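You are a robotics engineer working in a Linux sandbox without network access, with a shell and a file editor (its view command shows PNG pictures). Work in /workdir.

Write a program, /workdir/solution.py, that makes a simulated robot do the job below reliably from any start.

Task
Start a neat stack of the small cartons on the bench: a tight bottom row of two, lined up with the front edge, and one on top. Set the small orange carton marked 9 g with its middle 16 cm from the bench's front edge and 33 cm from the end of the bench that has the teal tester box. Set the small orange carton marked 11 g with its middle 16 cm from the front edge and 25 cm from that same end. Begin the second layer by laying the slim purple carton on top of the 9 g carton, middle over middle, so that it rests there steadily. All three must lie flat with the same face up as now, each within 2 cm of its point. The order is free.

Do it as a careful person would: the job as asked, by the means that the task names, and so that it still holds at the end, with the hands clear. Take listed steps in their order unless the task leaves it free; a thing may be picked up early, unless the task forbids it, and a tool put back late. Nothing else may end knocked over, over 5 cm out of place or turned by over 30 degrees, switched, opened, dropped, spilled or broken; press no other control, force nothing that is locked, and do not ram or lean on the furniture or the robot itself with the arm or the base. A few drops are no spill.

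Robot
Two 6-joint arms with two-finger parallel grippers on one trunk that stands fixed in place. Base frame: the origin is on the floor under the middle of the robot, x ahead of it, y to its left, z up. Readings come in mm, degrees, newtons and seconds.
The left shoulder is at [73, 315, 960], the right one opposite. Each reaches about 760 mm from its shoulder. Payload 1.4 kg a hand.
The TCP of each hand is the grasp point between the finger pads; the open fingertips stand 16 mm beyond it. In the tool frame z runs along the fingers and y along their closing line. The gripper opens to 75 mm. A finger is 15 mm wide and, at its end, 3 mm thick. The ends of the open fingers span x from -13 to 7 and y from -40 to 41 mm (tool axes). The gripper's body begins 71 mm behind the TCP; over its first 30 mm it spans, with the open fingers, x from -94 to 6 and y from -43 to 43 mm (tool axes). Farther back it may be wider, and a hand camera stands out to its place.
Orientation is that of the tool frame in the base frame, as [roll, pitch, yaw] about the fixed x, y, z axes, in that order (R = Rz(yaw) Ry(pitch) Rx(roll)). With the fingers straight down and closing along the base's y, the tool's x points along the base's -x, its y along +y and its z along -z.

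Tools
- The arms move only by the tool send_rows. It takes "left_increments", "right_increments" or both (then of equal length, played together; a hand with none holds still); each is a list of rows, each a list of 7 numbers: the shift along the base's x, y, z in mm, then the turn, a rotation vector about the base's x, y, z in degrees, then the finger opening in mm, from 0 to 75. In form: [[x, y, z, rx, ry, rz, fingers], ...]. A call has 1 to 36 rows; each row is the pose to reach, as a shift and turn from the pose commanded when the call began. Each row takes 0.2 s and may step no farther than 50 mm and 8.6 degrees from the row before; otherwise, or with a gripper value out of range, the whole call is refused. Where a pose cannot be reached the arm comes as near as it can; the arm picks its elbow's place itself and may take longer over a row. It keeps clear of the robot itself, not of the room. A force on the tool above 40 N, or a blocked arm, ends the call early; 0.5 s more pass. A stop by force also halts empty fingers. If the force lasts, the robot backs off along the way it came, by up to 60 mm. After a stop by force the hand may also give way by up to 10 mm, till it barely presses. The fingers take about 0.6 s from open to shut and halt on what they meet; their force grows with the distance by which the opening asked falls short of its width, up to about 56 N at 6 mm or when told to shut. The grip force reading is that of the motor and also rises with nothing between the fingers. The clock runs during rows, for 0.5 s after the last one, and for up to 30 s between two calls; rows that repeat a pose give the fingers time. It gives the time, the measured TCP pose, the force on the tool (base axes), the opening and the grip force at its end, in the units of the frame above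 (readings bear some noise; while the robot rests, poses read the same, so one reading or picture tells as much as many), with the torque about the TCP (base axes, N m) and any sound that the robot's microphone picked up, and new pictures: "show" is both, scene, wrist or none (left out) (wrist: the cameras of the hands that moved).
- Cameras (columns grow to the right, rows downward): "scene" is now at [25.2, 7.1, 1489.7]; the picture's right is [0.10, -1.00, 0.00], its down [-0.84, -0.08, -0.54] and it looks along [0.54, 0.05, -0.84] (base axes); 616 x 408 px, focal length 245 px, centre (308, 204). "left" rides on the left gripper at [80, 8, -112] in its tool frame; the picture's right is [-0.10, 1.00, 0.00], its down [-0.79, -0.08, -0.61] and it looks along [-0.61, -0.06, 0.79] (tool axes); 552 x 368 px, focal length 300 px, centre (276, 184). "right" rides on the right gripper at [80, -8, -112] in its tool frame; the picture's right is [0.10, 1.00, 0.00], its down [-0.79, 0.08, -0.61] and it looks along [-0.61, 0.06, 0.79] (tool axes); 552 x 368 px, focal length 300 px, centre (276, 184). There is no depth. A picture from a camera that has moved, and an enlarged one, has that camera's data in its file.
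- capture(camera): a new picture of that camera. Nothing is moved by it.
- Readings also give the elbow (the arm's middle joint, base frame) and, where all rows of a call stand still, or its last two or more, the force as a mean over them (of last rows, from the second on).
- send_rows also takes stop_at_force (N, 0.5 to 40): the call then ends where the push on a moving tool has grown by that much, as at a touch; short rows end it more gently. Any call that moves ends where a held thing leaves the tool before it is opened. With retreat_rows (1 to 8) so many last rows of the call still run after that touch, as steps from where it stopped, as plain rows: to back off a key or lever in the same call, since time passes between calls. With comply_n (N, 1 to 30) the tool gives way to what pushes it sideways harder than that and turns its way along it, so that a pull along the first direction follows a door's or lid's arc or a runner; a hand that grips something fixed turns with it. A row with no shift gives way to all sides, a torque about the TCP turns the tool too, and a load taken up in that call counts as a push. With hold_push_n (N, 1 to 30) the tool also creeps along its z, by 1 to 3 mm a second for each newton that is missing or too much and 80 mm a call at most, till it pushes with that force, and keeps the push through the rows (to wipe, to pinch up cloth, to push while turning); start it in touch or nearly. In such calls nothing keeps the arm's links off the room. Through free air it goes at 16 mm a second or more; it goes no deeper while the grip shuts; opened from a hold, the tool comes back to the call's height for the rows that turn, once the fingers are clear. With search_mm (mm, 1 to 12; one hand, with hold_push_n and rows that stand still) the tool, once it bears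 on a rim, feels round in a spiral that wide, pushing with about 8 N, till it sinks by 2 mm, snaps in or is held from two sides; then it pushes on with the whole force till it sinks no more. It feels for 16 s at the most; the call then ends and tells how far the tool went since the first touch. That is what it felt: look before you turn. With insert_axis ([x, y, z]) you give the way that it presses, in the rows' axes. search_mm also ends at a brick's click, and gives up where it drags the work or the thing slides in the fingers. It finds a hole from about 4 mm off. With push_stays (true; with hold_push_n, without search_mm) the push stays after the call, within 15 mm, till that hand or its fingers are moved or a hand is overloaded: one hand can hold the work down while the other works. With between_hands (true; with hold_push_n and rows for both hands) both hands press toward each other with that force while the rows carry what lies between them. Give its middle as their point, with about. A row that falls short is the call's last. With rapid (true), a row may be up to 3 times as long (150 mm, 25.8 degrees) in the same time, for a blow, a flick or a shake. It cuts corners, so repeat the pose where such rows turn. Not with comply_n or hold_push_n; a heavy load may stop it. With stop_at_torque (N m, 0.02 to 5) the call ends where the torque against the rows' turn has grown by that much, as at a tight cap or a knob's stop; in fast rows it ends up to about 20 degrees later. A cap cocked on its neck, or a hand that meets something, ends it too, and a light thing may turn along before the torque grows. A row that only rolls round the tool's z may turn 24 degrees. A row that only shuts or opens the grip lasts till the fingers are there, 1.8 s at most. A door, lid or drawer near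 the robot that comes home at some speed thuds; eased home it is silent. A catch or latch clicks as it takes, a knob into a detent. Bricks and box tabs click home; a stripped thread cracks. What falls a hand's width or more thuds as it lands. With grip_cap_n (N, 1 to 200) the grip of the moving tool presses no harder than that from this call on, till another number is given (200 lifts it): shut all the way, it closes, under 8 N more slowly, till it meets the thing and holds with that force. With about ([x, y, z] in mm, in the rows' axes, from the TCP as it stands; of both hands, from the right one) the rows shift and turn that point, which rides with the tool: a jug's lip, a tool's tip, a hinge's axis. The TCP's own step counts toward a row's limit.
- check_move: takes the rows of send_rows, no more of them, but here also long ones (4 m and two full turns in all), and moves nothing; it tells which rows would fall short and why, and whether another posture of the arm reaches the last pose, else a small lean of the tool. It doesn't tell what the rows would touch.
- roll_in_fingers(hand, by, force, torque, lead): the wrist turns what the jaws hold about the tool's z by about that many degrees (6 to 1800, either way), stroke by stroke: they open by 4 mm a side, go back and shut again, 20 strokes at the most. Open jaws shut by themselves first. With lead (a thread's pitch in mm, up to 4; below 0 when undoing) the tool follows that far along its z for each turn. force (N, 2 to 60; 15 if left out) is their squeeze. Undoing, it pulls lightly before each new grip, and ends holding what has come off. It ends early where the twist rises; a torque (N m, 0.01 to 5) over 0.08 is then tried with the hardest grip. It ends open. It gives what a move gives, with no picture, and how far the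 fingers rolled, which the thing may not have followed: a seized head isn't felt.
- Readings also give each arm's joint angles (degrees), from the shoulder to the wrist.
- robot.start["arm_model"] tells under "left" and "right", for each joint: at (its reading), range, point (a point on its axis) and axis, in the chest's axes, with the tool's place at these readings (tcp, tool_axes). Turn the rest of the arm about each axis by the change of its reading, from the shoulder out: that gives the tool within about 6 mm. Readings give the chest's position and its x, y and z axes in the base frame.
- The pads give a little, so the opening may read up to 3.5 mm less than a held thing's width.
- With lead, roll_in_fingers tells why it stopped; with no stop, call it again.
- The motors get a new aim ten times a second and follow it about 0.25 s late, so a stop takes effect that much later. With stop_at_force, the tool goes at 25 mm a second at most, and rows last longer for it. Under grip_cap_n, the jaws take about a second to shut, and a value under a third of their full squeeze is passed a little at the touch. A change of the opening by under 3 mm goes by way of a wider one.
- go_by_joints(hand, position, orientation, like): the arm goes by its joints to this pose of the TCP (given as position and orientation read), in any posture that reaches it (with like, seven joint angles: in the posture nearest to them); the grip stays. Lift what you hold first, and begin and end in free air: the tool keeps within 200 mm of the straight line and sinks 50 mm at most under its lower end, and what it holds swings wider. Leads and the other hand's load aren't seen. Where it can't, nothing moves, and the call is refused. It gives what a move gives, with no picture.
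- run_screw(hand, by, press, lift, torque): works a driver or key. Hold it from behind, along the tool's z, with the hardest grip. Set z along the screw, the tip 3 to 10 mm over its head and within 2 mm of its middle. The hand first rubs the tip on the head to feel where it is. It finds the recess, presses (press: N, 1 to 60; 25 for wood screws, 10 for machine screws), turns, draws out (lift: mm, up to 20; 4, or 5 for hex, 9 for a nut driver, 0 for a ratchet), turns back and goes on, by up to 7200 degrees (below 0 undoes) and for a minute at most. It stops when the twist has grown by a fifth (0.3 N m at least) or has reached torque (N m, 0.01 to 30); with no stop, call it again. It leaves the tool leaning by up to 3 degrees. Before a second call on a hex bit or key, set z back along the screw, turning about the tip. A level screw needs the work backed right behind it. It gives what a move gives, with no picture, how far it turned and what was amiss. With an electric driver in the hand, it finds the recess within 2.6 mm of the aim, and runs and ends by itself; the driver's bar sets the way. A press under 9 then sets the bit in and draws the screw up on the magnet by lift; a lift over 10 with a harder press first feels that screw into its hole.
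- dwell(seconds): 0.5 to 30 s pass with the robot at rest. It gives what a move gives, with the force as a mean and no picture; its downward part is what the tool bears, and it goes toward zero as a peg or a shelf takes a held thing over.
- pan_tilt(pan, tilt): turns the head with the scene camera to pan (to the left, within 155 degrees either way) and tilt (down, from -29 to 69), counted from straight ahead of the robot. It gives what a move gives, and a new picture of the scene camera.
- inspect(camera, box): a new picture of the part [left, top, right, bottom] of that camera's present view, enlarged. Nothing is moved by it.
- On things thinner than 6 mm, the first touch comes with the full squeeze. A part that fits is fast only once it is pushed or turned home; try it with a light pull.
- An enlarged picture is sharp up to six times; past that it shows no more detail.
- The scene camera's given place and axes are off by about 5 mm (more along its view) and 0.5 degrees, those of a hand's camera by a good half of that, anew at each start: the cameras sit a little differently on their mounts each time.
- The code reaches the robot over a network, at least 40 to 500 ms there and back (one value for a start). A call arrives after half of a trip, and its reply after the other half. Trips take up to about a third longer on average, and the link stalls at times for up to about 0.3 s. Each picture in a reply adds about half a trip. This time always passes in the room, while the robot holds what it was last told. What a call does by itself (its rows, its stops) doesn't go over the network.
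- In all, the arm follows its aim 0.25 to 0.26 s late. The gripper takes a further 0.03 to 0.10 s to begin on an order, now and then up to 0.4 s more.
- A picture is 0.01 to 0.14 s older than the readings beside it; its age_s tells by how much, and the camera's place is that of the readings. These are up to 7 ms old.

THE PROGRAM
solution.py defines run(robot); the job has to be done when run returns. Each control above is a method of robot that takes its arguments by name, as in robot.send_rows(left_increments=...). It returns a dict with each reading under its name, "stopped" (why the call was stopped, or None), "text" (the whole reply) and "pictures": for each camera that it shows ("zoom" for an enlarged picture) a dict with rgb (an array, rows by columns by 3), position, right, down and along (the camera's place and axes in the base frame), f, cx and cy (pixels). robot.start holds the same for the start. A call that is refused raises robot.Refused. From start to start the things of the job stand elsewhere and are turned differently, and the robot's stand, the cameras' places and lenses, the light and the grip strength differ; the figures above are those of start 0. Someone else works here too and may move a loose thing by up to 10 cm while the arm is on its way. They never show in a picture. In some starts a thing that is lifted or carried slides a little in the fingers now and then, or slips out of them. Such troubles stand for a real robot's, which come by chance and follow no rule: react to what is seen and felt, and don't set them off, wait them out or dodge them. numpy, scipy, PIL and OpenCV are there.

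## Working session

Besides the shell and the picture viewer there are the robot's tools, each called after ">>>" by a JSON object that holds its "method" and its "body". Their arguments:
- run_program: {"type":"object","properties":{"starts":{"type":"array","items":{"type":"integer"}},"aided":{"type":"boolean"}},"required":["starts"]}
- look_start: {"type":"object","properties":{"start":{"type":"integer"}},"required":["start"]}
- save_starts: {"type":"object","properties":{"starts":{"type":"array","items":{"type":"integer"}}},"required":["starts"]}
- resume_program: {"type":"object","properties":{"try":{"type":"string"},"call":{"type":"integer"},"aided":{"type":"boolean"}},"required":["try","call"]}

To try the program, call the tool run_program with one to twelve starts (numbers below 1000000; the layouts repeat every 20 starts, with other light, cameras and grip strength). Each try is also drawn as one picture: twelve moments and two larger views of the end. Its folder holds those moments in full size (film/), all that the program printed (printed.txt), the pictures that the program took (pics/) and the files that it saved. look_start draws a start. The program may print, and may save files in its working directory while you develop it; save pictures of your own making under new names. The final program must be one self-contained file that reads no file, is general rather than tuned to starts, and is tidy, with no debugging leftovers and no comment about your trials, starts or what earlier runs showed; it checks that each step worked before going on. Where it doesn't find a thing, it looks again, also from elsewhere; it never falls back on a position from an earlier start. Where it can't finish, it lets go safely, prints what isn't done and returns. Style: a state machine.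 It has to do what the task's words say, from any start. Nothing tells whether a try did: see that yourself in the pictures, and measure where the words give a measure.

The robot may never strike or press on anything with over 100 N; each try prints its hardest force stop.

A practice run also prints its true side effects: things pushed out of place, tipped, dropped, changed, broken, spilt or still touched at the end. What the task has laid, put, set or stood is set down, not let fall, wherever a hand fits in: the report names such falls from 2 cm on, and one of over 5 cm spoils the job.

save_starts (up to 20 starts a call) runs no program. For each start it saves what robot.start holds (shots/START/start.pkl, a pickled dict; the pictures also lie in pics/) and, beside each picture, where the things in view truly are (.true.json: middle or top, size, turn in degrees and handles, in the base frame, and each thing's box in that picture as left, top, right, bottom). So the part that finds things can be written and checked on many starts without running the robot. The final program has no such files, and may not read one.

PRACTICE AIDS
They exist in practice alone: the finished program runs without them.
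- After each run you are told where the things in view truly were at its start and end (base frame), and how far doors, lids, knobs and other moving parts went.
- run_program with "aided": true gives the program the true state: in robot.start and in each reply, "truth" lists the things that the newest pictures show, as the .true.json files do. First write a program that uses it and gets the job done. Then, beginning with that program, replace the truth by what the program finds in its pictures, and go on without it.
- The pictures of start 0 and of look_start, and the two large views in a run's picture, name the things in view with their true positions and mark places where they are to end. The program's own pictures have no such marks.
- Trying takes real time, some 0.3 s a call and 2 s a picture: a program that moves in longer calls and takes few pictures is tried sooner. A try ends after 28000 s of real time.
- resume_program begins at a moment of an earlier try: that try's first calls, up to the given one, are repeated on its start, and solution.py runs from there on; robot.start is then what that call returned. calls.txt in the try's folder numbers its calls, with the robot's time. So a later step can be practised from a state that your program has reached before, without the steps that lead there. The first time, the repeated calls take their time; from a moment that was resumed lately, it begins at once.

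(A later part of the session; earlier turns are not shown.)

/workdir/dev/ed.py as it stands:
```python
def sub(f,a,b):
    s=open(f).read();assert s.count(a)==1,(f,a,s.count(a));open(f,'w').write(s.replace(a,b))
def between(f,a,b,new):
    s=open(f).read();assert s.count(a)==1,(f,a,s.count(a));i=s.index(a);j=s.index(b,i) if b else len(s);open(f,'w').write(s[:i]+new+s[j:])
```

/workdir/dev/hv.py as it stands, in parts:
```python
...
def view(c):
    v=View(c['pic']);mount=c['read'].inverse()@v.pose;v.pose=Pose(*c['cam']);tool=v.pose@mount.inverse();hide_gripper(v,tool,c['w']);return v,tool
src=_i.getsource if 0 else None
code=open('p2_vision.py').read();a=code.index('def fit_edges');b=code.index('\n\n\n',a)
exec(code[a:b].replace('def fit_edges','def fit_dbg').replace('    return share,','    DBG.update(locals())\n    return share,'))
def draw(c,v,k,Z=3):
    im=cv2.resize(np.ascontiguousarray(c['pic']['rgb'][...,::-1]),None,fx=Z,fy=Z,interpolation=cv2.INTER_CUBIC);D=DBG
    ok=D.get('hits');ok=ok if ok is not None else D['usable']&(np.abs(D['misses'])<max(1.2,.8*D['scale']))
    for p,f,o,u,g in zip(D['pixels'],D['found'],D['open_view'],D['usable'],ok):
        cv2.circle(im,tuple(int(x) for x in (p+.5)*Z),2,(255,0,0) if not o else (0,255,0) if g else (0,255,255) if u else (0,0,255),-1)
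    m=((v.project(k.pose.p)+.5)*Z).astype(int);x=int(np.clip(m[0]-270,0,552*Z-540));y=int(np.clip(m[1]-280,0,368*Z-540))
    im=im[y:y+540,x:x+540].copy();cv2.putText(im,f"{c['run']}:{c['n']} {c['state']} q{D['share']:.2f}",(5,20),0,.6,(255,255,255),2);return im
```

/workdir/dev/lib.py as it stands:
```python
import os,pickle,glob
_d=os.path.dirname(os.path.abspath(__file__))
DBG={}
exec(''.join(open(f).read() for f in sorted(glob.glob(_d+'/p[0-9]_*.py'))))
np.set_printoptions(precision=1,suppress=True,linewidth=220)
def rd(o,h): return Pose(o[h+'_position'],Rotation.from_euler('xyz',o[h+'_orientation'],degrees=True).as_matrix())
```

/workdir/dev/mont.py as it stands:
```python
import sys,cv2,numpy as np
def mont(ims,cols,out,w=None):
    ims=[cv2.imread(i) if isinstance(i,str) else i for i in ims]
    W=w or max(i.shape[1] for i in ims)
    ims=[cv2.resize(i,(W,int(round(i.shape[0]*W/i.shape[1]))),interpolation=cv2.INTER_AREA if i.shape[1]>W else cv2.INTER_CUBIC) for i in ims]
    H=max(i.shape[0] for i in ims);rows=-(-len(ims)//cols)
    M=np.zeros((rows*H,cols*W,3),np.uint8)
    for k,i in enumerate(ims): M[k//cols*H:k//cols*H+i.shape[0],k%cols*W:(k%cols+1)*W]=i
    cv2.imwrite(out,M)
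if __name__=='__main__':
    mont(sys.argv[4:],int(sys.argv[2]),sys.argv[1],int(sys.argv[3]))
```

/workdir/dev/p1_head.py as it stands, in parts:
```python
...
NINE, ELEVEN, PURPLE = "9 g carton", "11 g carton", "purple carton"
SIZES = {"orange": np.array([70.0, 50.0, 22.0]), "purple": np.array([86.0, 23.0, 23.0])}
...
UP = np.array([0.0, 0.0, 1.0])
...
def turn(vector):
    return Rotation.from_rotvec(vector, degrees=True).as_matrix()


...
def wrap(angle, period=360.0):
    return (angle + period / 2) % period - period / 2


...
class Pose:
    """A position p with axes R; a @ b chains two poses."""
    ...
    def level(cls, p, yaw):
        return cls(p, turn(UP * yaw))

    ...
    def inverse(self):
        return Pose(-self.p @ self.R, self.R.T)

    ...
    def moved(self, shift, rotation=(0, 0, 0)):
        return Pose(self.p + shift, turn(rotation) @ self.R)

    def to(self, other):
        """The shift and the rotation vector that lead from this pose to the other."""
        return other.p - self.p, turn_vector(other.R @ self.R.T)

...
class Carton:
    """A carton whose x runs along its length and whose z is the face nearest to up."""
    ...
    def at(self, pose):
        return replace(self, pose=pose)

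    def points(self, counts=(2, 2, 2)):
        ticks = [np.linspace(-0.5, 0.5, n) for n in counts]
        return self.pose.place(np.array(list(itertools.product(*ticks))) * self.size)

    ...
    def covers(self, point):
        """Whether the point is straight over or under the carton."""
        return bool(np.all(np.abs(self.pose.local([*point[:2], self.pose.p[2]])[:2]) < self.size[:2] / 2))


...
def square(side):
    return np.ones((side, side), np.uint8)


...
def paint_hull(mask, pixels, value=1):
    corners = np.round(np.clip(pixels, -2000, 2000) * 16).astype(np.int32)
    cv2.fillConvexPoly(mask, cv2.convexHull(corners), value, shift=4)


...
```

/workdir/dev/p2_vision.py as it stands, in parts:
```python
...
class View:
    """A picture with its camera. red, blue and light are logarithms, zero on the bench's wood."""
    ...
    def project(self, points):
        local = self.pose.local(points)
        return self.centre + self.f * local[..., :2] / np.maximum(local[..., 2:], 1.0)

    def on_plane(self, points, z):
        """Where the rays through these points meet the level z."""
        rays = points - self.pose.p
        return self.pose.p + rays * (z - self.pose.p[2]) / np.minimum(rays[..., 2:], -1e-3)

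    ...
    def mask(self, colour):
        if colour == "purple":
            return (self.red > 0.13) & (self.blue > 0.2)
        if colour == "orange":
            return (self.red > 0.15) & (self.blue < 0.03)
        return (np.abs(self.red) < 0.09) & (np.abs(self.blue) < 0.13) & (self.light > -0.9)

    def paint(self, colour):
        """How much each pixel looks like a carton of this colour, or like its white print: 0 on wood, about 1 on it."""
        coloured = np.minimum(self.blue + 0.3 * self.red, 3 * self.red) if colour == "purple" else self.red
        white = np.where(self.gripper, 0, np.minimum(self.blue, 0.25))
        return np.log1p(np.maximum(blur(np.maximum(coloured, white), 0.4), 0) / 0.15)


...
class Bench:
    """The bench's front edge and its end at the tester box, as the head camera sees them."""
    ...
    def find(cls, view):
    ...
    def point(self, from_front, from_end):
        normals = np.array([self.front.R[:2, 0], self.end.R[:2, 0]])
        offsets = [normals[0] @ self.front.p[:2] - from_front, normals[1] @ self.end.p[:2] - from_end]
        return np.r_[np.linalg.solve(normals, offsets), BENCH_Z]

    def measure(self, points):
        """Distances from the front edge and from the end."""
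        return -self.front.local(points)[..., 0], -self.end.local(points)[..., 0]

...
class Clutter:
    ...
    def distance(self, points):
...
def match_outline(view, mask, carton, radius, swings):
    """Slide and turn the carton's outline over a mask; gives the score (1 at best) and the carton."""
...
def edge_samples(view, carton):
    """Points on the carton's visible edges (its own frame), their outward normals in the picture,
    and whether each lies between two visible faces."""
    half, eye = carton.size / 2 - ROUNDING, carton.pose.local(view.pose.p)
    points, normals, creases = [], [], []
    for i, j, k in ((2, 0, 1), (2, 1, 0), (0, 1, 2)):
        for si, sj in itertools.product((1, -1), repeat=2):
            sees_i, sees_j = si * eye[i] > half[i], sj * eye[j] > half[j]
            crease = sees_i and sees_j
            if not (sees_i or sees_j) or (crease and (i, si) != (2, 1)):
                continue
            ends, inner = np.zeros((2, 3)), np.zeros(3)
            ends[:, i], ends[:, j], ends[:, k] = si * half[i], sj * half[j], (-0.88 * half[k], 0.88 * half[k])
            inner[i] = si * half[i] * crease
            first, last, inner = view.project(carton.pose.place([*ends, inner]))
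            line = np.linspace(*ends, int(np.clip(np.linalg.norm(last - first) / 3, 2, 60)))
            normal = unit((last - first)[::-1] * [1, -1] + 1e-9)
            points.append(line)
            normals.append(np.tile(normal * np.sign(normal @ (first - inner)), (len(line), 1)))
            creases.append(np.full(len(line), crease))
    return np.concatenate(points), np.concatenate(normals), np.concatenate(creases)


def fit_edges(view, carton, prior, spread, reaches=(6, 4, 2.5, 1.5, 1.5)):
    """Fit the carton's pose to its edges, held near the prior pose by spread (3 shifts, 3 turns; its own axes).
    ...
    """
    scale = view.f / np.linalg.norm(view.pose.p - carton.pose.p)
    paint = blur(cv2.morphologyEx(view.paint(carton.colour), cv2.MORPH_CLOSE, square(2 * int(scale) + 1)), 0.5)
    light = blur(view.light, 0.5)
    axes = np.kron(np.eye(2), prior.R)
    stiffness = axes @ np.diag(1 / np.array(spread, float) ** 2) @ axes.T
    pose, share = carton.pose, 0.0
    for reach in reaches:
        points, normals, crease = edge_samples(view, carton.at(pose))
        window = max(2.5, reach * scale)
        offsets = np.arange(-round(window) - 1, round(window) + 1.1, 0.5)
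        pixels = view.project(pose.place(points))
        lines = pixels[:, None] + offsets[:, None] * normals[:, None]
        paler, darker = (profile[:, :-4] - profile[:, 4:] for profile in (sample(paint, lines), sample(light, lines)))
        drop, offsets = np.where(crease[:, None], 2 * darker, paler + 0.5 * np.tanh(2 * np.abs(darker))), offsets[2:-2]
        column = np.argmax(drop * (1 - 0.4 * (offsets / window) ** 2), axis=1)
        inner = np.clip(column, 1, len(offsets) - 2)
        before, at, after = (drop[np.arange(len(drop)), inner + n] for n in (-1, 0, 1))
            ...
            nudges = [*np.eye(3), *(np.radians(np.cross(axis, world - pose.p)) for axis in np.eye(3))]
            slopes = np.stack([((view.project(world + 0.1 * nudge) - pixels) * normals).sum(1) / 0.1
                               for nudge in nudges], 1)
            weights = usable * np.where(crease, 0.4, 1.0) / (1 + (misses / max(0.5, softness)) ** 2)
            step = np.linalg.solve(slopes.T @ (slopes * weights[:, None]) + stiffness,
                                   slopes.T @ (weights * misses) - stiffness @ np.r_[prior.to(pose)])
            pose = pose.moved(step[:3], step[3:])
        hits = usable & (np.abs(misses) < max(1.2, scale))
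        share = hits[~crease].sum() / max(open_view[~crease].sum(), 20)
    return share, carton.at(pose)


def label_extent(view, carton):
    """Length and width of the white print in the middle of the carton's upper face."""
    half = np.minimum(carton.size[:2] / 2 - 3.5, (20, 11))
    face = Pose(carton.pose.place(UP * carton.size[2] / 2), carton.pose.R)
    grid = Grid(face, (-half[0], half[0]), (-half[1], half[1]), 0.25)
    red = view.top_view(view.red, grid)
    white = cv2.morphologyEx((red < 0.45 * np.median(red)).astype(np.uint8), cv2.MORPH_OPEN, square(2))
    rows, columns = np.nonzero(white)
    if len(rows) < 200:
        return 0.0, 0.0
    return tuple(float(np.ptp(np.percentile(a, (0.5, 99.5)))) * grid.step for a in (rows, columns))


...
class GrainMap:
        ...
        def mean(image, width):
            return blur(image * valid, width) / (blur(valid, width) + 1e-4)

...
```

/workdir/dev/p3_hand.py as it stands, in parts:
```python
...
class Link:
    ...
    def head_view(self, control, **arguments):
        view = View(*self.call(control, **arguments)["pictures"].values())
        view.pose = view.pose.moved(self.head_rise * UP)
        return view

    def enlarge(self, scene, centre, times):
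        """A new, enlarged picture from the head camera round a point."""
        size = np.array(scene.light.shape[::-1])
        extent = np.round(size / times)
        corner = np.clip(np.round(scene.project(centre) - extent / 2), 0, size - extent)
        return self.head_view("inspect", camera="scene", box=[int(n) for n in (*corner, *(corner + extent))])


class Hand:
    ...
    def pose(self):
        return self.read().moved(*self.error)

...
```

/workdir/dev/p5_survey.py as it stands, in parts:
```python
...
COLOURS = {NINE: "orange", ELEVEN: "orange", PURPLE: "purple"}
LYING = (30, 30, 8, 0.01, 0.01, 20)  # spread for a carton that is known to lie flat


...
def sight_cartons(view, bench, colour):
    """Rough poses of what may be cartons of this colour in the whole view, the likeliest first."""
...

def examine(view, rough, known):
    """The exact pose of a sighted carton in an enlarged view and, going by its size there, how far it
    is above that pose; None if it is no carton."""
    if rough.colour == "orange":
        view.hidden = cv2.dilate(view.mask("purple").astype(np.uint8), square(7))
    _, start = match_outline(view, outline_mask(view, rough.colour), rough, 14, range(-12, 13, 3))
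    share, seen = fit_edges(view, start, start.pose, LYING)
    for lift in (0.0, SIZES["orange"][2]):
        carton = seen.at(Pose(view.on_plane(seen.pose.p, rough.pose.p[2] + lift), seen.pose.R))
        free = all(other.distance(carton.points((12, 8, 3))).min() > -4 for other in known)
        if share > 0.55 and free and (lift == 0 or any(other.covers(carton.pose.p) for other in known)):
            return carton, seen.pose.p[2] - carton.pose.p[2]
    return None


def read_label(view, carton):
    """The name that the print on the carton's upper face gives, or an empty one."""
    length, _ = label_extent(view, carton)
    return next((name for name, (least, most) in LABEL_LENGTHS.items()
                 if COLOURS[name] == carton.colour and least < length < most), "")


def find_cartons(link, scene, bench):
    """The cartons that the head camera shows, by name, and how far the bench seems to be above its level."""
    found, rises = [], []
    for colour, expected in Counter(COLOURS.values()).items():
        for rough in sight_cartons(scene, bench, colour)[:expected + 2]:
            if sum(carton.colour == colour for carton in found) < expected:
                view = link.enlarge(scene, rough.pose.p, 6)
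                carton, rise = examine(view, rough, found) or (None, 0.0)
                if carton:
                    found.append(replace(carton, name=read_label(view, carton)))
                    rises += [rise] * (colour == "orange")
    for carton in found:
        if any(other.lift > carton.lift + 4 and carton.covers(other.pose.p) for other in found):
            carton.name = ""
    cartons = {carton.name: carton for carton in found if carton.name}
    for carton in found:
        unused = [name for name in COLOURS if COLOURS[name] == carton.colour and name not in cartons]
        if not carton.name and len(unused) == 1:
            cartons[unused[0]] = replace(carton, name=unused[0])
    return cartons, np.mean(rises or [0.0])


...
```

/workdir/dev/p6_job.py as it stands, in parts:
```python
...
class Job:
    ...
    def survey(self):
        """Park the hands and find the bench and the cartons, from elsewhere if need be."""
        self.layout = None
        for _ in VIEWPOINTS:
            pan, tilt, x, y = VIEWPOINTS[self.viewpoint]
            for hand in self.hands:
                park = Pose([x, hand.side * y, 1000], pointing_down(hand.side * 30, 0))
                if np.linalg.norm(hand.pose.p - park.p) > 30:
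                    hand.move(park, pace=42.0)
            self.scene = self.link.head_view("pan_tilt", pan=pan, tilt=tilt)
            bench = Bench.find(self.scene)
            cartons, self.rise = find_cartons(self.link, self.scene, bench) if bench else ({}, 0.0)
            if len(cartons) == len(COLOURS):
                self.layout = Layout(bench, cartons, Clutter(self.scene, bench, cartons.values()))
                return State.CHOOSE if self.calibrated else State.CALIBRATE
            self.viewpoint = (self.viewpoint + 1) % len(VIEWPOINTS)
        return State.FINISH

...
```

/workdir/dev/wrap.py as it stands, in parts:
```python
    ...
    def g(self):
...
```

```bash
cd /workdir/dev; cat > /tmp/e.py <<'E'
from ed import *
f='p2_vision.py'
sub(f,'''    """Points on the carton's visible edges (its own frame), their outward normals in the picture,
    and whether each lies between two visible faces."""''','''    """Points on the carton's visible edges (its own frame), their outward normals in the picture,
    and their votes: a short edge has nearly as many as a long one, one between two visible faces has none."""''')
sub(f,"points, normals, creases = [], [], []","points, normals, votes = [], [], []")
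sub(f,"creases.append(np.full(len(line), crease))","votes.append(np.full(len(line), 0.0 if crease else min(1.0, 10 / len(line))))")
sub(f,"np.concatenate(normals), np.concatenate(creases)","np.concatenate(normals), np.concatenate(votes)")
sub(f,"        points, normals, crease = edge_samples(view, carton.at(pose))\n","        points, normals, votes = edge_samples(view, carton.at(pose))\n        crease = votes == 0\n")
sub(f,"share = hits[~crease].sum() / max(open_view[~crease].sum(), 20)","share = votes[hits].sum() / max(votes[open_view].sum(), 15)")
sub(f,'''def label_extent(''','''def best_fit(view, starts, prior, spread):
    """The best of the edge fits from several starts; an earlier start wins a near tie."""
    fits = [fit_edges(view, start, prior, spread) for start in starts]
    return fits[int(np.argmax([share - 0.02 * n for n, (share, _) in enumerate(fits)]))]


def hide_neighbours(view, carton, others):
    """Mark as hidden where other cartons stand before this one or, having its colour, blur its outline."""
    for other in others:
        if other.colour == carton.colour:
            paint_hull(view.hidden, view.project(other.points((5, 5, 2))))
        elif other.distance(np.linspace(carton.points() + 2 * UP, view.pose.p, 60)[2:]).min() < 0:
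            view.hidden |= cv2.dilate(view.mask(other.colour).astype(np.uint8), square(7))


def label_extent(''')
E
python3 /tmp/e.py
cat > t20.py <<'E'
from hv import *
import sys
CS=[dict(c,read=Pose(*c['read'])) for c in pickle.load(open('/tmp/cases2.pkl','rb')) if c['state'] in('approach','grasp')]
def cartons(c): return {n:Carton(COLOURS[n],Pose.level(p,y),n) for n,(p,y) in c['layout'].items()}
rng=np.random.default_rng(0);R=[];prev=None
for c in CS:
    v,tool=view(c);K=cartons(c);k=K.pop(c['name']);first=c['state']=='approach' and not(prev and prev['run']==c['run'] and prev['state']=='approach' and c['n']-prev['n']<=3);prev=c
    if c['truth']is None or np.linalg.norm(np.array(c['truth']['centre'])-k.pose.p)>18: moved=True
    else: moved=False
    gh=v.hidden.copy();hide_neighbours(v,k,K.values())
    sp=(20,20,10,4,4,10) if first else (6,6,5,2,2,3)
    _,m=match_outline(v,np.maximum(np.minimum(v.paint(k.colour),1),.6*v.hidden),k,40 if first else 14,range(-12,13,3) if first else range(-6,7,3))
    q,f=best_fit(v,[m,k] if first else [k,m],k.pose,sp)
    ref=max([fit_edges(v,s,k.pose,sp) for s in [k.at(Pose(*c['fit']))]+[k.at(f.pose.moved(rng.normal(size=3)*(5,5,3),UP*rng.normal()*2)) for _ in range(5)]],key=lambda x:x[0])
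    tcp=lambda g:(k.pose@g.pose.inverse()@tool).p
    R.append(dict(c=c,q=q,rq=ref[0],d=np.linalg.norm(tcp(ref[1])-tcp(f)),jump=np.linalg.norm(tcp(f)-tool.p),rot=np.linalg.norm(k.pose.to(f.pose)[1]),moved=moved,st='first' if first else c['state'],f=(f.pose.p,f.pose.R),sp=sp))
for col in('orange','purple'):
  for st in('first','approach','grasp'):
    A=[r for r in R if r['c']['colour']==col and r['st']==st and not r['moved']];g=lambda k,p:np.round(np.percentile([r[k] for r in A],p),2).tolist()
    print(col,st,len(A),'q',g('q',(0,5,50)),'jump',g('jump',(50,90,100)),'rot',g('rot',(50,90,100)),'worse than ref',[(r['c']['run'][2:],r['c']['n'],round(r['q'],2),round(r['rq'],2),round(r['d'],1)) for r in A if r['d']>2.5 and r['rq']>r['q']-.02])
print('moved',[(r['st'],round(r['q'],2),round(r['jump'])) for r in R if r['moved']])
R=[r for r in R if not r['moved']];R.sort(key=lambda r:r['q']);ims=[];seen=set()
for r in R:
    c=r['c']
    if (c['run'],c['colour']) in seen: continue
    seen.add((c['run'],c['colour']));v,tool=view(c);K=cartons(c);k=K.pop(c['name']);hide_neighbours(v,k,K.values())
    q,f=fit_dbg(v,k.at(Pose(*r['f'])),k.pose,r['sp'],(1.5,));ims.append(draw(c,v,f))
    if len(ims)==8:break
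mont(ims,4,'/tmp/m.png',400)
E
time python3 t20.py | sed 's/np.float64//g'
```

```text
Traceback (most recent call last):
  File "/tmp/e.py", line 1, in <module>
    from ed import *
ModuleNotFoundError: No module named 'ed'
Traceback (most recent call last):
  File "/workdir/dev/t20.py", line 10, in <module>
    gh=v.hidden.copy();hide_neighbours(v,k,K.values())
                       ^^^^^^^^^^^^^^^
NameError: name 'hide_neighbours' is not defined

real	0m3.993s
user	0m0.837s
sys	0m3.266s
```

View /tmp/m.png

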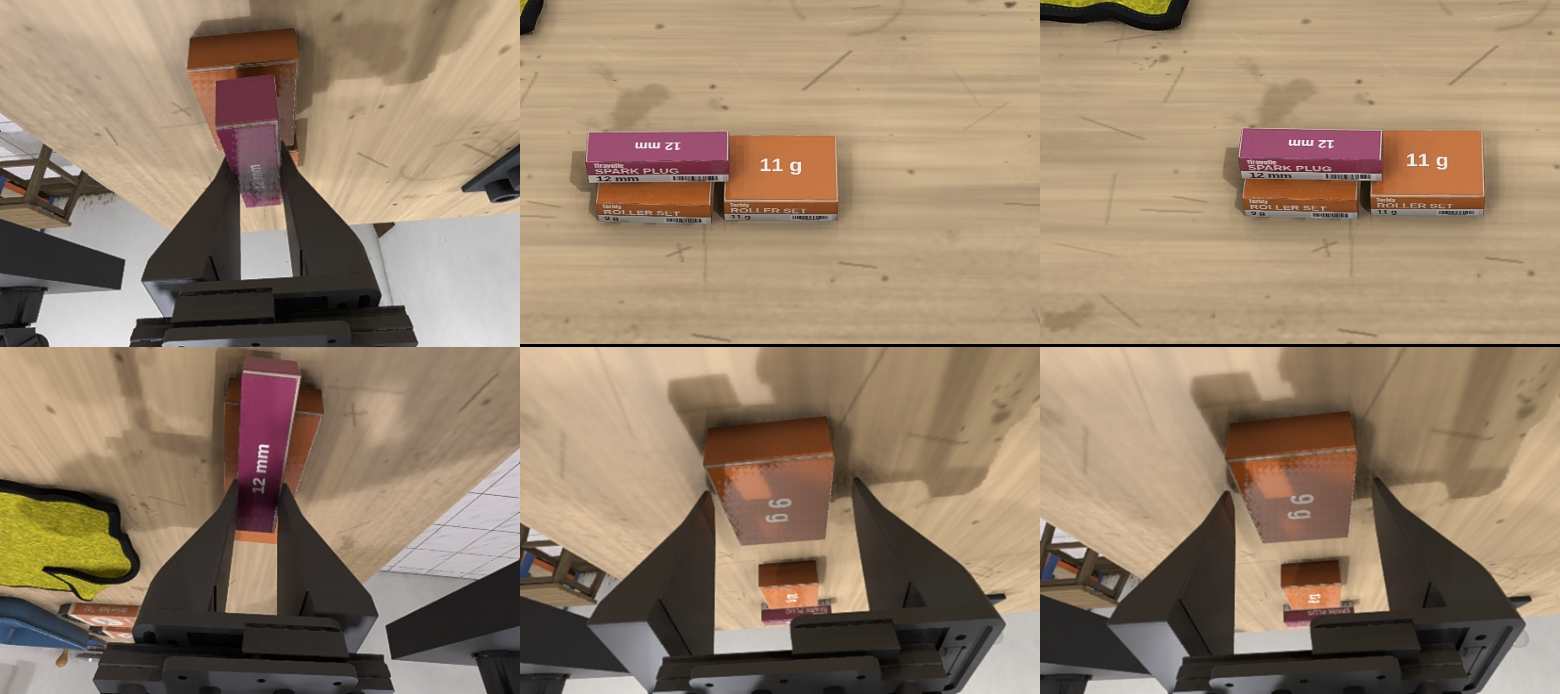

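```bash
cd /workdir/dev; PYTHONPATH=. python3 /tmp/e.py && time python3 t20.py | sed 's/np.float64//g'
```

```text
orange first 67 q [0.81, 0.86, 0.88] jump [6.86, 13.77, 19.02] rot [2.19, 5.5, 7.13] worse than ref [('5_start4', 60, (0.97), (0.97), (4.3))]
orange approach 45 q [0.83, 0.84, 0.87] jump [1.47, 3.32, 5.19] rot [0.41, 1.11, 2.21] worse than ref []
orange grasp 81 q [0.78, 0.8, 0.83] jump [1.45, 2.73, 3.97] rot [0.52, 1.05, 1.5] worse than ref []
purple first 43 q [0.82, 0.83, 0.92] jump [6.05, 12.13, 14.93] rot [1.92, 4.01, 6.3] worse than ref [('5_start0', 75, (0.89), (0.95), (3.0)), ('5_start5', 79, (0.91), (1.0), (4.6)), ('6_start11', 65, (0.93), (0.94), (7.8)), ('7_start16', 157, (0.83), (0.95), (7.0)), ('7_start16', 256, (0.89), (0.96), (3.7)), ('7_start16', 281, (0.89), (0.94), (3.6)), ('7_start9', 67, (0.92), (0.93), (8.9))]
purple approach 27 q [0.83, 0.86, 0.92] jump [2.67, 4.81, 7.91] rot [0.7, 1.44, 2.33] worse than ref [('6_start12', 83, (0.9), (0.95), (2.7))]
purple grasp 65 q [0.69, 0.9, 0.98] jump [2.57, 4.68, 11.2] rot [1.07, 1.98, 2.95] worse than ref [('7_start16', 205, (0.69), (0.98), (6.3)), ('7_start16', 207, (0.85), (0.97), (3.0))]
moved [('grasp', (0.0), 0), ('approach', (0.02), 4), ('first', (0.15), 37), ('first', (0.91), 53), ('approach', (0.0), 0)]
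real	1m27.274s
user	1m18.088s
sys	0m6.726s
```

View /tmp/m.png

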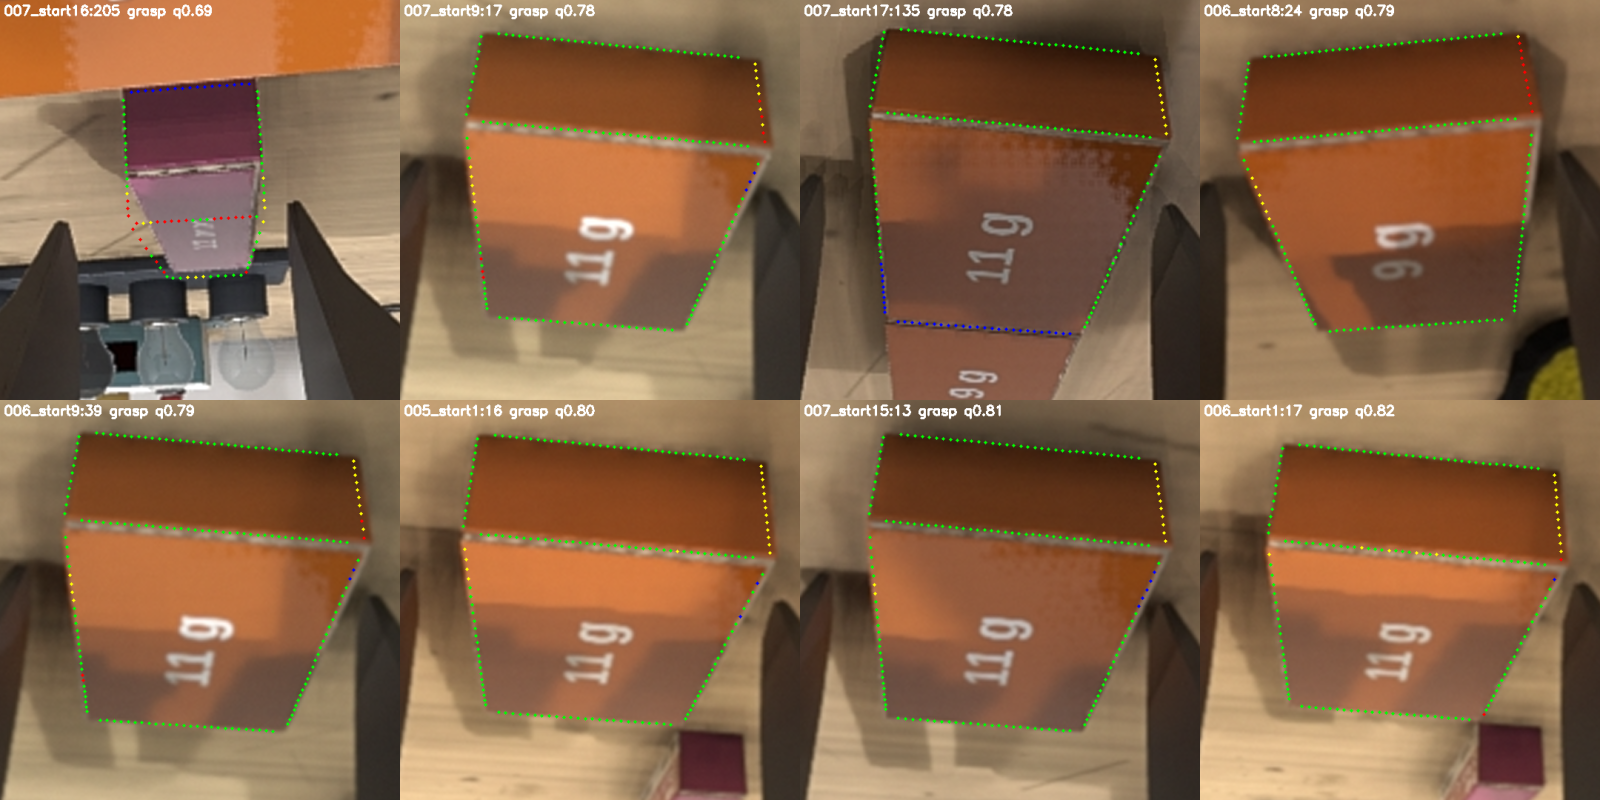

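```bash
cd /workdir/dev; cat > t21.py <<'E'
from hv import *
import sys
CS=[dict(c,read=Pose(*c['read'])) for c in pickle.load(open('/tmp/cases2.pkl','rb')) if c['state'] in('carry','set_down') and c['truth'] and abs(c['w']-SIZES[c['colour']][1])<5 and not(c['run']=='007_start16' and 205<c['n']<222)]
def cartons(c): return {n:Carton(COLOURS[n],Pose.level(p,y),n) for n,(p,y) in c['layout'].items()}
rng=np.random.default_rng(0);R=[];sp=(8,3,8,0.01,4,0.01)
def sight(v,k): return best_fit(v,[k.at(k.pose.moved(-d*UP)) for d in (0,6,12,-6)],k.pose,sp)
for c in CS[::2]:
    v,tool=view(c);K=cartons(c);K.pop(c['name']);k=Carton(c['colour'],Pose(*c['start']))
    hide_neighbours(v,k,K.values());q,f=sight(v,k)
    s=f.at(f.pose.moved(UP*rng.choice([6,12,-5]))@Pose([rng.normal()*2,0,0],turn([0,rng.normal()*4,0])));q2,f2=sight(v,s)
    q3,f3=fit_edges(v,s,s.pose,sp)
    ends=lambda a,b:np.linalg.norm(a.pose.p-b.pose.p)
    t=c['truth'];R.append(dict(c=c,q=q,d=ends(f,f2),d1=ends(f,f3),q2=q2,ch=ends(f,k),tilt=abs(f.pose.tilt-t['tilt']),f=(f.pose.p,f.pose.R)))
for col in('orange','purple'):
    A=[r for r in R if r['c']['colour']==col];g=lambda k,p:np.round(np.percentile([r[k] for r in A],p),2).tolist()
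    print(col,len(A),'q',g('q',(0,5,50)),'reconv',g('d',(50,90,97,100)),'single',g('d1',(50,90,97,100)),'change',g('ch',(50,90,100)),[(r['c']['run'][2:],r['c']['n'],round(r['q'],2),round(r['q2'],2),round(r['d'],1)) for r in A if r['d']>3])
R.sort(key=lambda r:-r['d']);ims=[];seen=set()
for r in R:
    c=r['c']
    if (c['run'],c['colour']) in seen: continue
    seen.add((c['run'],c['colour']));v,tool=view(c);K=cartons(c);k=K.pop(c['name']).at(Pose(*r['f']));hide_neighbours(v,k,K.values())
    q,f=fit_dbg(v,k,k.pose,sp,(1.5,));ims.append(draw(c,v,f))
    if len(ims)==4:break
mont(ims,4,'/tmp/m.png',400)
E
time python3 t21.py | sed 's/np.float64//g'
```

```text
orange 93 q [0.76, 0.83, 0.97] reconv [0.03, 0.33, 1.5, 6.23] single [0.05, 8.3, 13.2, 17.25] change [1.21, 3.34, 23.55] [('7_start19', 46, (0.79), (0.81), (6.2))]
purple 59 q [0.74, 0.78, 0.97] reconv [0.08, 0.38, 2.47, 21.17] single [1.32, 9.3, 13.09, 17.21] change [1.44, 4.08, 5.67] [('6_start12', 90, (0.88), (0.97), (21.2))]
real	0m36.773s
user	0m32.994s
sys	0m3.466s
```

View /tmp/m.png

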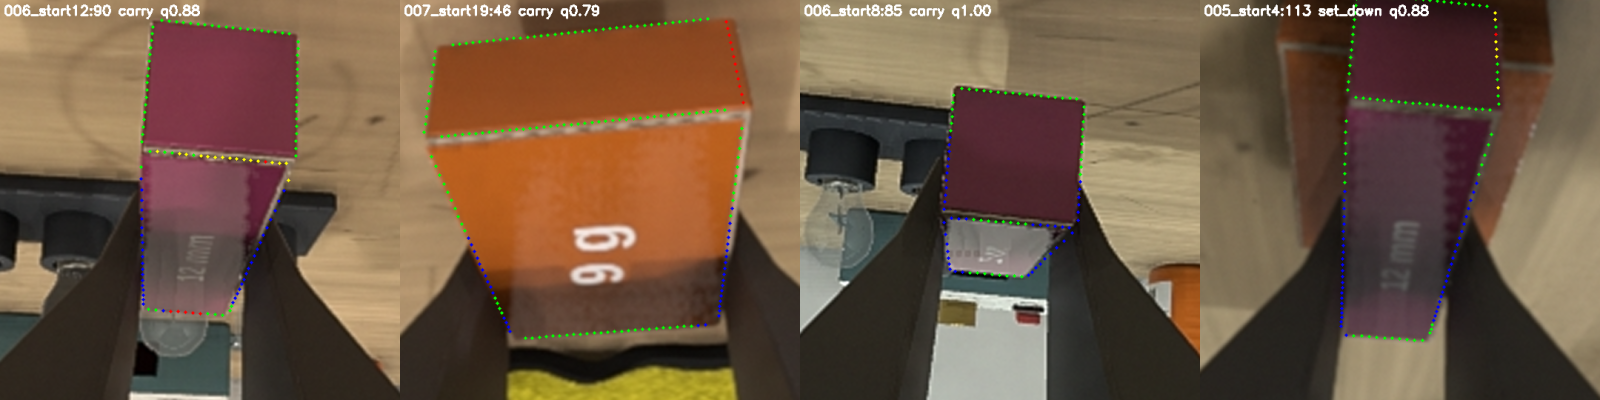

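```bash
cd /workdir/dev; cat > /tmp/e.py <<'E'
from ed import *
f='p2_vision.py'
sub(f,"share = votes[hits].sum() / max(votes[open_view].sum(), 15)","share = votes[hits].sum() / (votes * np.where(open_view, 1, 0.25)).sum()")
between(f,"def hide_neighbours(","def label_extent(",'''def hide_neighbours(view, carton, others):
    """Mark as hidden where other cartons stand before this one or, having its colour, blur its outline."""
    rays = np.linspace(carton.points((3, 3, 2)) + 3 * UP, view.pose.p, 200)
    covered = np.zeros_like(view.hidden)
    for other in others:
        if other.colour == carton.colour or other.distance(rays).min() < 0:
            paint_hull(covered, view.project(other.points((5, 5, 2))))
            covered |= view.mask(other.colour) & (other.colour != carton.colour)
    view.hidden |= cv2.dilate(covered, square(7))


''')
E
PYTHONPATH=. python3 /tmp/e.py
cat > sv.py <<'E'
from lib import *
import re,sys
class Fake(Link):
    def __init__(s,L,i,rise):
        s.head_rise=rise;s.z=[]
        for c,k,o in L[i+1:]:
            if c!='inspect':break
            s.z.append((np.array(k['box']),o))
        s.pt=L[i][2];s.far=0
    def call(s,c,**k):
        if c=='pan_tilt':return s.pt
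        b,o=min(s.z,key=lambda z:np.abs(z[0]-k['box']).sum());s.far=max(s.far,np.abs(b-k['box']).max());return o
def surveys(pat):
    for path in sorted(glob.glob('../runs/'+pat)):
        L=pickle.load(open(path+'/log.pkl','rb'));idx=[i for i,x in enumerate(L) if x[0]=='pan_tilt']
        if path.endswith('006_start9'): idx=idx[:4]
        for j,i in enumerate(idx): yield path.split('/')[-1],j,i,L
def truth(o):
    return {n:t for t in o.get('truth') or [] for n,k in ((NINE,'9 '),(ELEVEN,'11'),(PURPLE,'12')) if t['name'][:2]==k},[t for t in o.get('truth') or [] if t['name']=='bench top']
E
cat > t22.py <<'E'
from sv import *
R=[]
for run,j,i,L in surveys(sys.argv[1]):
    if j==0:
        f=Fake(L,i,0);sc=f.head_view('pan_tilt');b=Bench.find(sc);rise=-find_cartons(f,sc,b)[1];off=None
    f=Fake(L,i,rise);sc=f.head_view('pan_tilt');b=Bench.find(sc);C,r=find_cartons(f,sc,b);T,B=truth(L[i][2])
    if len(C)<3: print('MISSING',run,i,list(C));continue
    B=B[0];bc=np.array(B.get('centre',B.get('top')))
    for n,c in C.items():
        if n not in T: continue
        t=T[n];ff,fe=b.measure(c.pose.p);e=np.array([ff-(t['centre'][0]-bc[0]+400),fe-(t['centre'][1]-bc[1]+800),c.pose.p[2]-t['centre'][2],wrap(c.pose.yaw-b.front.yaw-t['yaw'],180)])
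        cov=any(o.lift>c.lift+4 and c.covers(o.pose.p) for o in C.values());row=c.colour=='orange' and np.linalg.norm(C[NINE].pose.p-C[ELEVEN].pose.p)<95
        R.append((run,i,n,'covered' if cov else 'top' if c.lift>4 else 'row' if row else 'alone',e,np.linalg.norm(c.pose.p[:2]-b.point(160,290)[:2])<60))
for kind in('alone','row','covered','top'):
    A=np.array([r[4] for r in R if r[3]==kind and r[5]]);print(kind,len(A),'mean',A.mean(0),'sd',A.std(0),'max',np.abs(A).max(0))
D={}
for r in R:
    if r[5]:D.setdefault(r[0],[]).append(r)
for run,rs in D.items():
    m=np.median([r[4] for r in rs],0)
    for r in rs:
        if np.linalg.norm((r[4]-m)[:3])>3 or abs(r[4][3])>2: print(' odd',r[:4],r[4]-m)
E
time python3 t22.py '00[67]_start*'
```

```text
MISSING 006_start11 85 ['11 g carton', 'purple carton']
MISSING 006_start14 174 ['11 g carton', 'purple carton']
MISSING 007_start19 86 ['11 g carton', 'purple carton']
MISSING 007_start9 88 ['11 g carton', 'purple carton']
alone 20 mean [ 1.3  1.4  0.  -0.1] sd [0.7 0.9 0.  0.3] max [2.5 3.4 0.  0.7]
row 59 mean [1.4 2.3 0.  0. ] sd [0.9 1.6 0.  0.3] max [4.1 5.  0.  0.7]
covered 15 mean [4.4 2.4 0.  0.5] sd [1.9 2.4 0.  1.6] max [6.6 6.7 0.  6.4]
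top 15 mean [1.4 2.2 0.5 0. ] sd [0.5 1.3 0.  0.3] max [2.4 3.9 0.5 0.6]
 odd ('006_start1', 117, '9 g carton', 'covered') [ 4.1 -0.4  0.   0.5]
 odd ('006_start1', 144, '9 g carton', 'covered') [ 3.7 -0.1  0.   0.7]
 odd ('006_start10', 87, '9 g carton', 'covered') [3.7 1.1 0.  0.8]
 odd ('006_start12', 109, '9 g carton', 'covered') [ 3.9  0.2  0.  -0.2]
 odd ('006_start14', 146, '9 g carton', 'covered') [ 4.1 -0.6  0.  -0.2]
 odd ('006_start8', 106, '9 g carton', 'covered') [3.9 0.  0.  0.2]
 odd ('007_start15', 85, '9 g carton', 'covered') [ 3.  -1.   0.   0.2]
 odd ('007_start16', 224, '9 g carton', 'covered') [ 4.1  2.4  0.  -0.1]
 odd ('007_start16', 250, '11 g carton', 'row') [ 2.5 -1.6  0.   0.2]
 odd ('007_start16', 250, '9 g carton', 'covered') [ 4.2  2.4  0.  -0.1]
 odd ('007_start16', 275, '9 g carton', 'covered') [2.  2.8 0.  6.3]
 odd ('007_start16', 303, '9 g carton', 'covered') [ 4.9 -0.7  0.   0. ]
 odd ('007_start17', 269, '9 g carton', 'covered') [ 4.  -0.8  0.   0.7]
real	4m25.938s
user	4m6.977s
sys	0m10.096s
```

```bash
cd /workdir/dev; cat > /tmp/e.py <<'E'
from ed import *
f='p2_vision.py'
between(f,"def hide_neighbours(","def label_extent(",'''def hide_cartons(view, cartons):
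    covered = np.zeros_like(view.hidden)
    for carton in cartons:
        paint_hull(covered, view.project(carton.points((5, 5, 2))))
    view.hidden |= cv2.dilate(covered, square(7))


def hide_neighbours(view, carton, others):
    """Mark as hidden where other cartons stand before this one or, having its colour, blur its outline."""
    rays = np.linspace(carton.points((3, 3, 2)) + 3 * UP, view.pose.p, 80)
    for other in others:
        if other.colour == carton.colour:
            hide_cartons(view, [other])
        elif other.distance(rays).min() < 0:
            view.hidden |= cv2.dilate(view.mask(other.colour).astype(np.uint8), square(7))


''')
f='p5_survey.py'
sub(f,"LYING = (30, 30, 8, 0.01, 0.01, 20)  # spread for a carton that is known to lie flat\n","""# Spreads for fitting a carton: flat on the bench, and flat at any height.
ON_BENCH, AT_ANY_HEIGHT = (30, 30, 0.01, 0.01, 0.01, 20), (30, 30, 8, 0.01, 0.01, 20)
""")
between(f,"def examine(","def read_label(",'''def examine(view, rough):
    """The share of its outline that an enlarged view shows of a sighted carton, and its exact pose."""
    outline = np.maximum(view.mask(rough.colour), 0.6 * view.hidden)
    _, start = match_outline(view, outline, rough, 14, range(-12, 13, 3))
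    return best_fit(view, [start, rough], start.pose, ON_BENCH)


def supported(view, carton, known):
    """The carton on the bench or, if that place is taken, as it would lie on another; None if neither can be."""
    for lift in (0.0, SIZES["orange"][2]):
        raised = carton.at(Pose(view.on_plane(carton.pose.p, carton.pose.p[2] + lift), carton.pose.R))
        free = all(other.distance(raised.points((12, 8, 3))).min() > -4 for other in known)
        if free and (lift == 0 or any(other.covers(raised.pose.p) for other in known)):
            return raised
    return None


''')
between(f,"def find_cartons(","    for carton in found:\n        if any(other.lift",'''def find_cartons(link, scene, bench):
    """The cartons that the head camera shows, by name, and how far the bench seems to be above its level."""
    seen, found, rises = [], [], []
    for colour, expected in (("purple", 1), ("orange", 2)):
        sighted = sight_cartons(scene, bench, colour)[:expected + 2]
        for n, rough in enumerate(sighted):
            if sum(carton.colour == colour for _, carton in seen) < expected:
                view = link.enlarge(scene, rough.pose.p, 6)
                hide_cartons(view, [carton for _, carton in seen] + sighted[n + 1:expected])
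                share, carton = examine(view, rough)
                if share > 0.55:
                    seen.append((view, fit_edges(view, carton, carton.pose, AT_ANY_HEIGHT)[1] if colour == "purple" else carton))
    for view, carton in seen[::-1]:
        if carton.colour == "orange":
            rises.append(fit_edges(view, carton, carton.pose, AT_ANY_HEIGHT)[1].lift)
        carton = carton.at(Pose(view.on_plane(carton.pose.p, carton.pose.p[2] - carton.lift), carton.pose.R))
        carton = supported(view, carton, found)
        if carton:
            found.append(replace(carton, name=read_label(view, carton)))
''')
E
PYTHONPATH=. python3 /tmp/e.py
cat >> sv.py <<'E'
import lib,atexit
_CF='/tmp/rough.pkl';_C=pickle.load(open(_CF,'rb')) if os.path.exists(_CF) else {};_sc=lib.sight_cartons
def _cached(v,b,col):
    key=(float(v.light.sum()),round(float(v.pose.p[2])),col)
    if key not in _C:_C[key]=[(k.pose.p,k.pose.R) for k in _sc(v,b,col)]
    return [Carton(col,Pose(*x)) for x in _C[key]]
lib.sight_cartons=_cached;atexit.register(lambda:pickle.dump(_C,open(_CF,'wb')))
E
time python3 t22.py '00[67]_start*'
```

```text
MISSING 006_start1 117 ['11 g carton', '9 g carton']
MISSING 006_start1 144 ['11 g carton']
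MISSING 006_start10 87 ['11 g carton']
MISSING 006_start11 85 ['11 g carton']
MISSING 006_start12 109 ['11 g carton', '9 g carton']
MISSING 006_start13 87 ['11 g carton', '9 g carton']
MISSING 006_start8 106 ['11 g carton', '9 g carton']
MISSING 007_start15 85 ['11 g carton']
MISSING 007_start16 250 ['11 g carton']
MISSING 007_start16 303 ['11 g carton', 'purple carton']
MISSING 007_start17 95 ['9 g carton']
MISSING 007_start17 269 ['11 g carton', '9 g carton']
MISSING 007_start18 94 ['11 g carton', '9 g carton']
MISSING 007_start19 86 ['11 g carton']
MISSING 007_start9 88 ['11 g carton']
alone 20 mean [ 1.   1.7  0.  -0.1] sd [0.6 0.9 0.  0.3] max [2.1 3.7 0.  0.7]
row 49 mean [ 0.9  2.3  0.  -0. ] sd [0.4 1.6 0.  0.3] max [2.1 4.6 0.  0.7]
covered 4 mean [ 5.9  2.2  0.  -3.4] sd [1.  2.9 0.  3.9] max [7.6 6.2 0.  9.6]
top 4 mean [1.  3.2 0.5 0.1] sd [0.3 0.5 0.  0.2] max [1.5 3.9 0.5 0.4]
 odd ('006_start14', 146, '9 g carton', 'covered') [ 5.5 -2.3  0.  -4.1]
 odd ('006_start14', 174, '9 g carton', 'covered') [ 3.1 -3.8  0.  -9.6]
 odd ('007_start16', 224, '9 g carton', 'covered') [ 4.6 -0.4  0.  -0.1]
 odd ('007_start16', 275, '9 g carton', 'covered') [ 4.7  2.4  0.  -0.1]
real	4m39.284s
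user	4m25.490s
sys	0m4.819s
```

```bash
cd /workdir/dev; cat > t23.py <<'E'
from sv import *
import hv,lib
from mont import mont
ims=[];fe=lib.fit_edges;calls=[]
def spy(v,c,p,s,*a):
    r=fe(v,c,p,s,*a);calls.append((v,c,p,s,r));return r
lib.fit_edges=spy
_V=View.__init__
def init(s,p):_V(s,p);s.rgb=p['rgb']
View.__init__=init
for a in sys.argv[2:]:
    run,i=a.split(':');i=int(i);L=pickle.load(open(f'../runs/{run}/log.pkl','rb'));i0=[n for n,x in enumerate(L) if x[0]=='pan_tilt'][0]
    f=Fake(L,i0,0);sc=f.head_view('pan_tilt');rise=-find_cartons(f,sc,Bench.find(sc))[1]
    calls.clear();f=Fake(L,i,rise);sc=f.head_view('pan_tilt');b=Bench.find(sc);C,r=find_cartons(f,sc,b)
    print(a,f.far,[(c[1].colour[0],round(c[4][0],2),np.round(c[4][1].pose.p).tolist(),round(c[4][1].pose.yaw)) for c in calls])
    vs=[]
    for c in calls:
        if not any(c[0] is v for v in vs):vs.append(c[0])
    for v in [vs[int(k)] for k in sys.argv[1]]:
        _,c,p,s,r=max([c for c in calls if c[0] is v],key=lambda c:c[4][0]);hv.fit_dbg(v,c,p,s);D=DBG
        im=cv2.resize(np.ascontiguousarray(v.rgb[...,::-1]),None,fx=2,fy=2,interpolation=cv2.INTER_CUBIC)
        for p,o,u,g in zip(D['pixels'],D['open_view'],D['usable'],D['hits']):cv2.circle(im,tuple(int(x) for x in (p+.5)*2),2,(255,0,0) if not o else (0,255,0) if g else (0,255,255) if u else (0,0,255),-1)
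        m=(v.project(r[1].pose.p)*2).astype(int);ims.append(im[max(m[1]-140,0):m[1]+120,m[0]-200:m[0]+200])
mont(ims,4,'/tmp/m.png',400)
E
python3 t23.py 02 006_start1:117 006_start10:87 007_start16:303 007_start19:86 | sed 's/np.float64//g'
```

```text
006_start1:117 1 [('p', (0.43), [522.0, 27.0, 812.0], -91), ('p', (0.43), [522.0, 27.0, 812.0], -91), ('o', (0.71), [506.0, -44.0, 811.0], 90), ('o', (0.69), [506.0, -44.0, 811.0], 90), ('o', (0.61), [511.0, 36.0, 811.0], -89), ('o', (0.58), [511.0, 36.0, 811.0], -89), ('o', (0.56), [497.0, 35.0, 831.0], -91), ('o', (0.71), [502.0, -44.0, 818.0], 90)]
006_start10:87 167 [('p', (0.5), [475.0, 28.0, 812.0], -89), ('p', (0.42), [475.0, 28.0, 812.0], -89), ('o', (0.72), [460.0, -45.0, 811.0], -89), ('o', (0.77), [460.0, -45.0, 811.0], -89), ('o', (0.36), [456.0, 34.0, 811.0], -76), ('o', (0.52), [463.0, 29.0, 811.0], -94), ('o', (0.0), [660.0, 659.0, 811.0], 72), ('o', (0.0), [660.0, 659.0, 811.0], 72), ('o', (0.0), [678.0, 504.0, 811.0], -96), ('o', (0.0), [678.0, 504.0, 811.0], -96), ('o', (0.78), [453.0, -43.0, 821.0], -89)]
007_start16:303 165 [('p', (0.7), [524.0, 76.0, 812.0], 89), ('p', (0.7), [524.0, 76.0, 812.0], 89), ('p', (0.91), [511.0, 76.0, 829.0], 89), ('o', (0.84), [506.0, -1.0, 811.0], -90), ('o', (0.84), [506.0, -1.0, 811.0], -90), ('o', (0.54), [510.0, 74.0, 811.0], 87), ('o', (0.55), [510.0, 75.0, 811.0], 89), ('o', (0.0), [723.0, 693.0, 811.0], -30), ('o', (0.0), [723.0, 693.0, 811.0], -30), ('o', (0.0), [725.0, 548.0, 811.0], 72), ('o', (0.0), [725.0, 548.0, 811.0], 72), ('o', (0.83), [499.0, -1.0, 822.0], -90)]
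007_start19:86 211 [('p', (0.39), [466.0, 33.0, 812.0], 91), ('p', (0.44), [466.0, 32.0, 812.0], 88), ('o', (0.79), [452.0, -45.0, 811.0], 90), ('o', (0.79), [452.0, -45.0, 811.0], 90), ('o', (0.3), [443.0, 31.0, 811.0], 89), ('o', (0.39), [454.0, 31.0, 811.0], 89), ('o', (0.0), [662.0, 664.0, 811.0], 72), ('o', (0.0), [662.0, 664.0, 811.0], 72), ('o', (0.0), [671.0, 527.0, 811.0], -96), ('o', (0.0), [671.0, 527.0, 811.0], -96), ('o', (0.73), [447.0, -44.0, 819.0], 90)]
```

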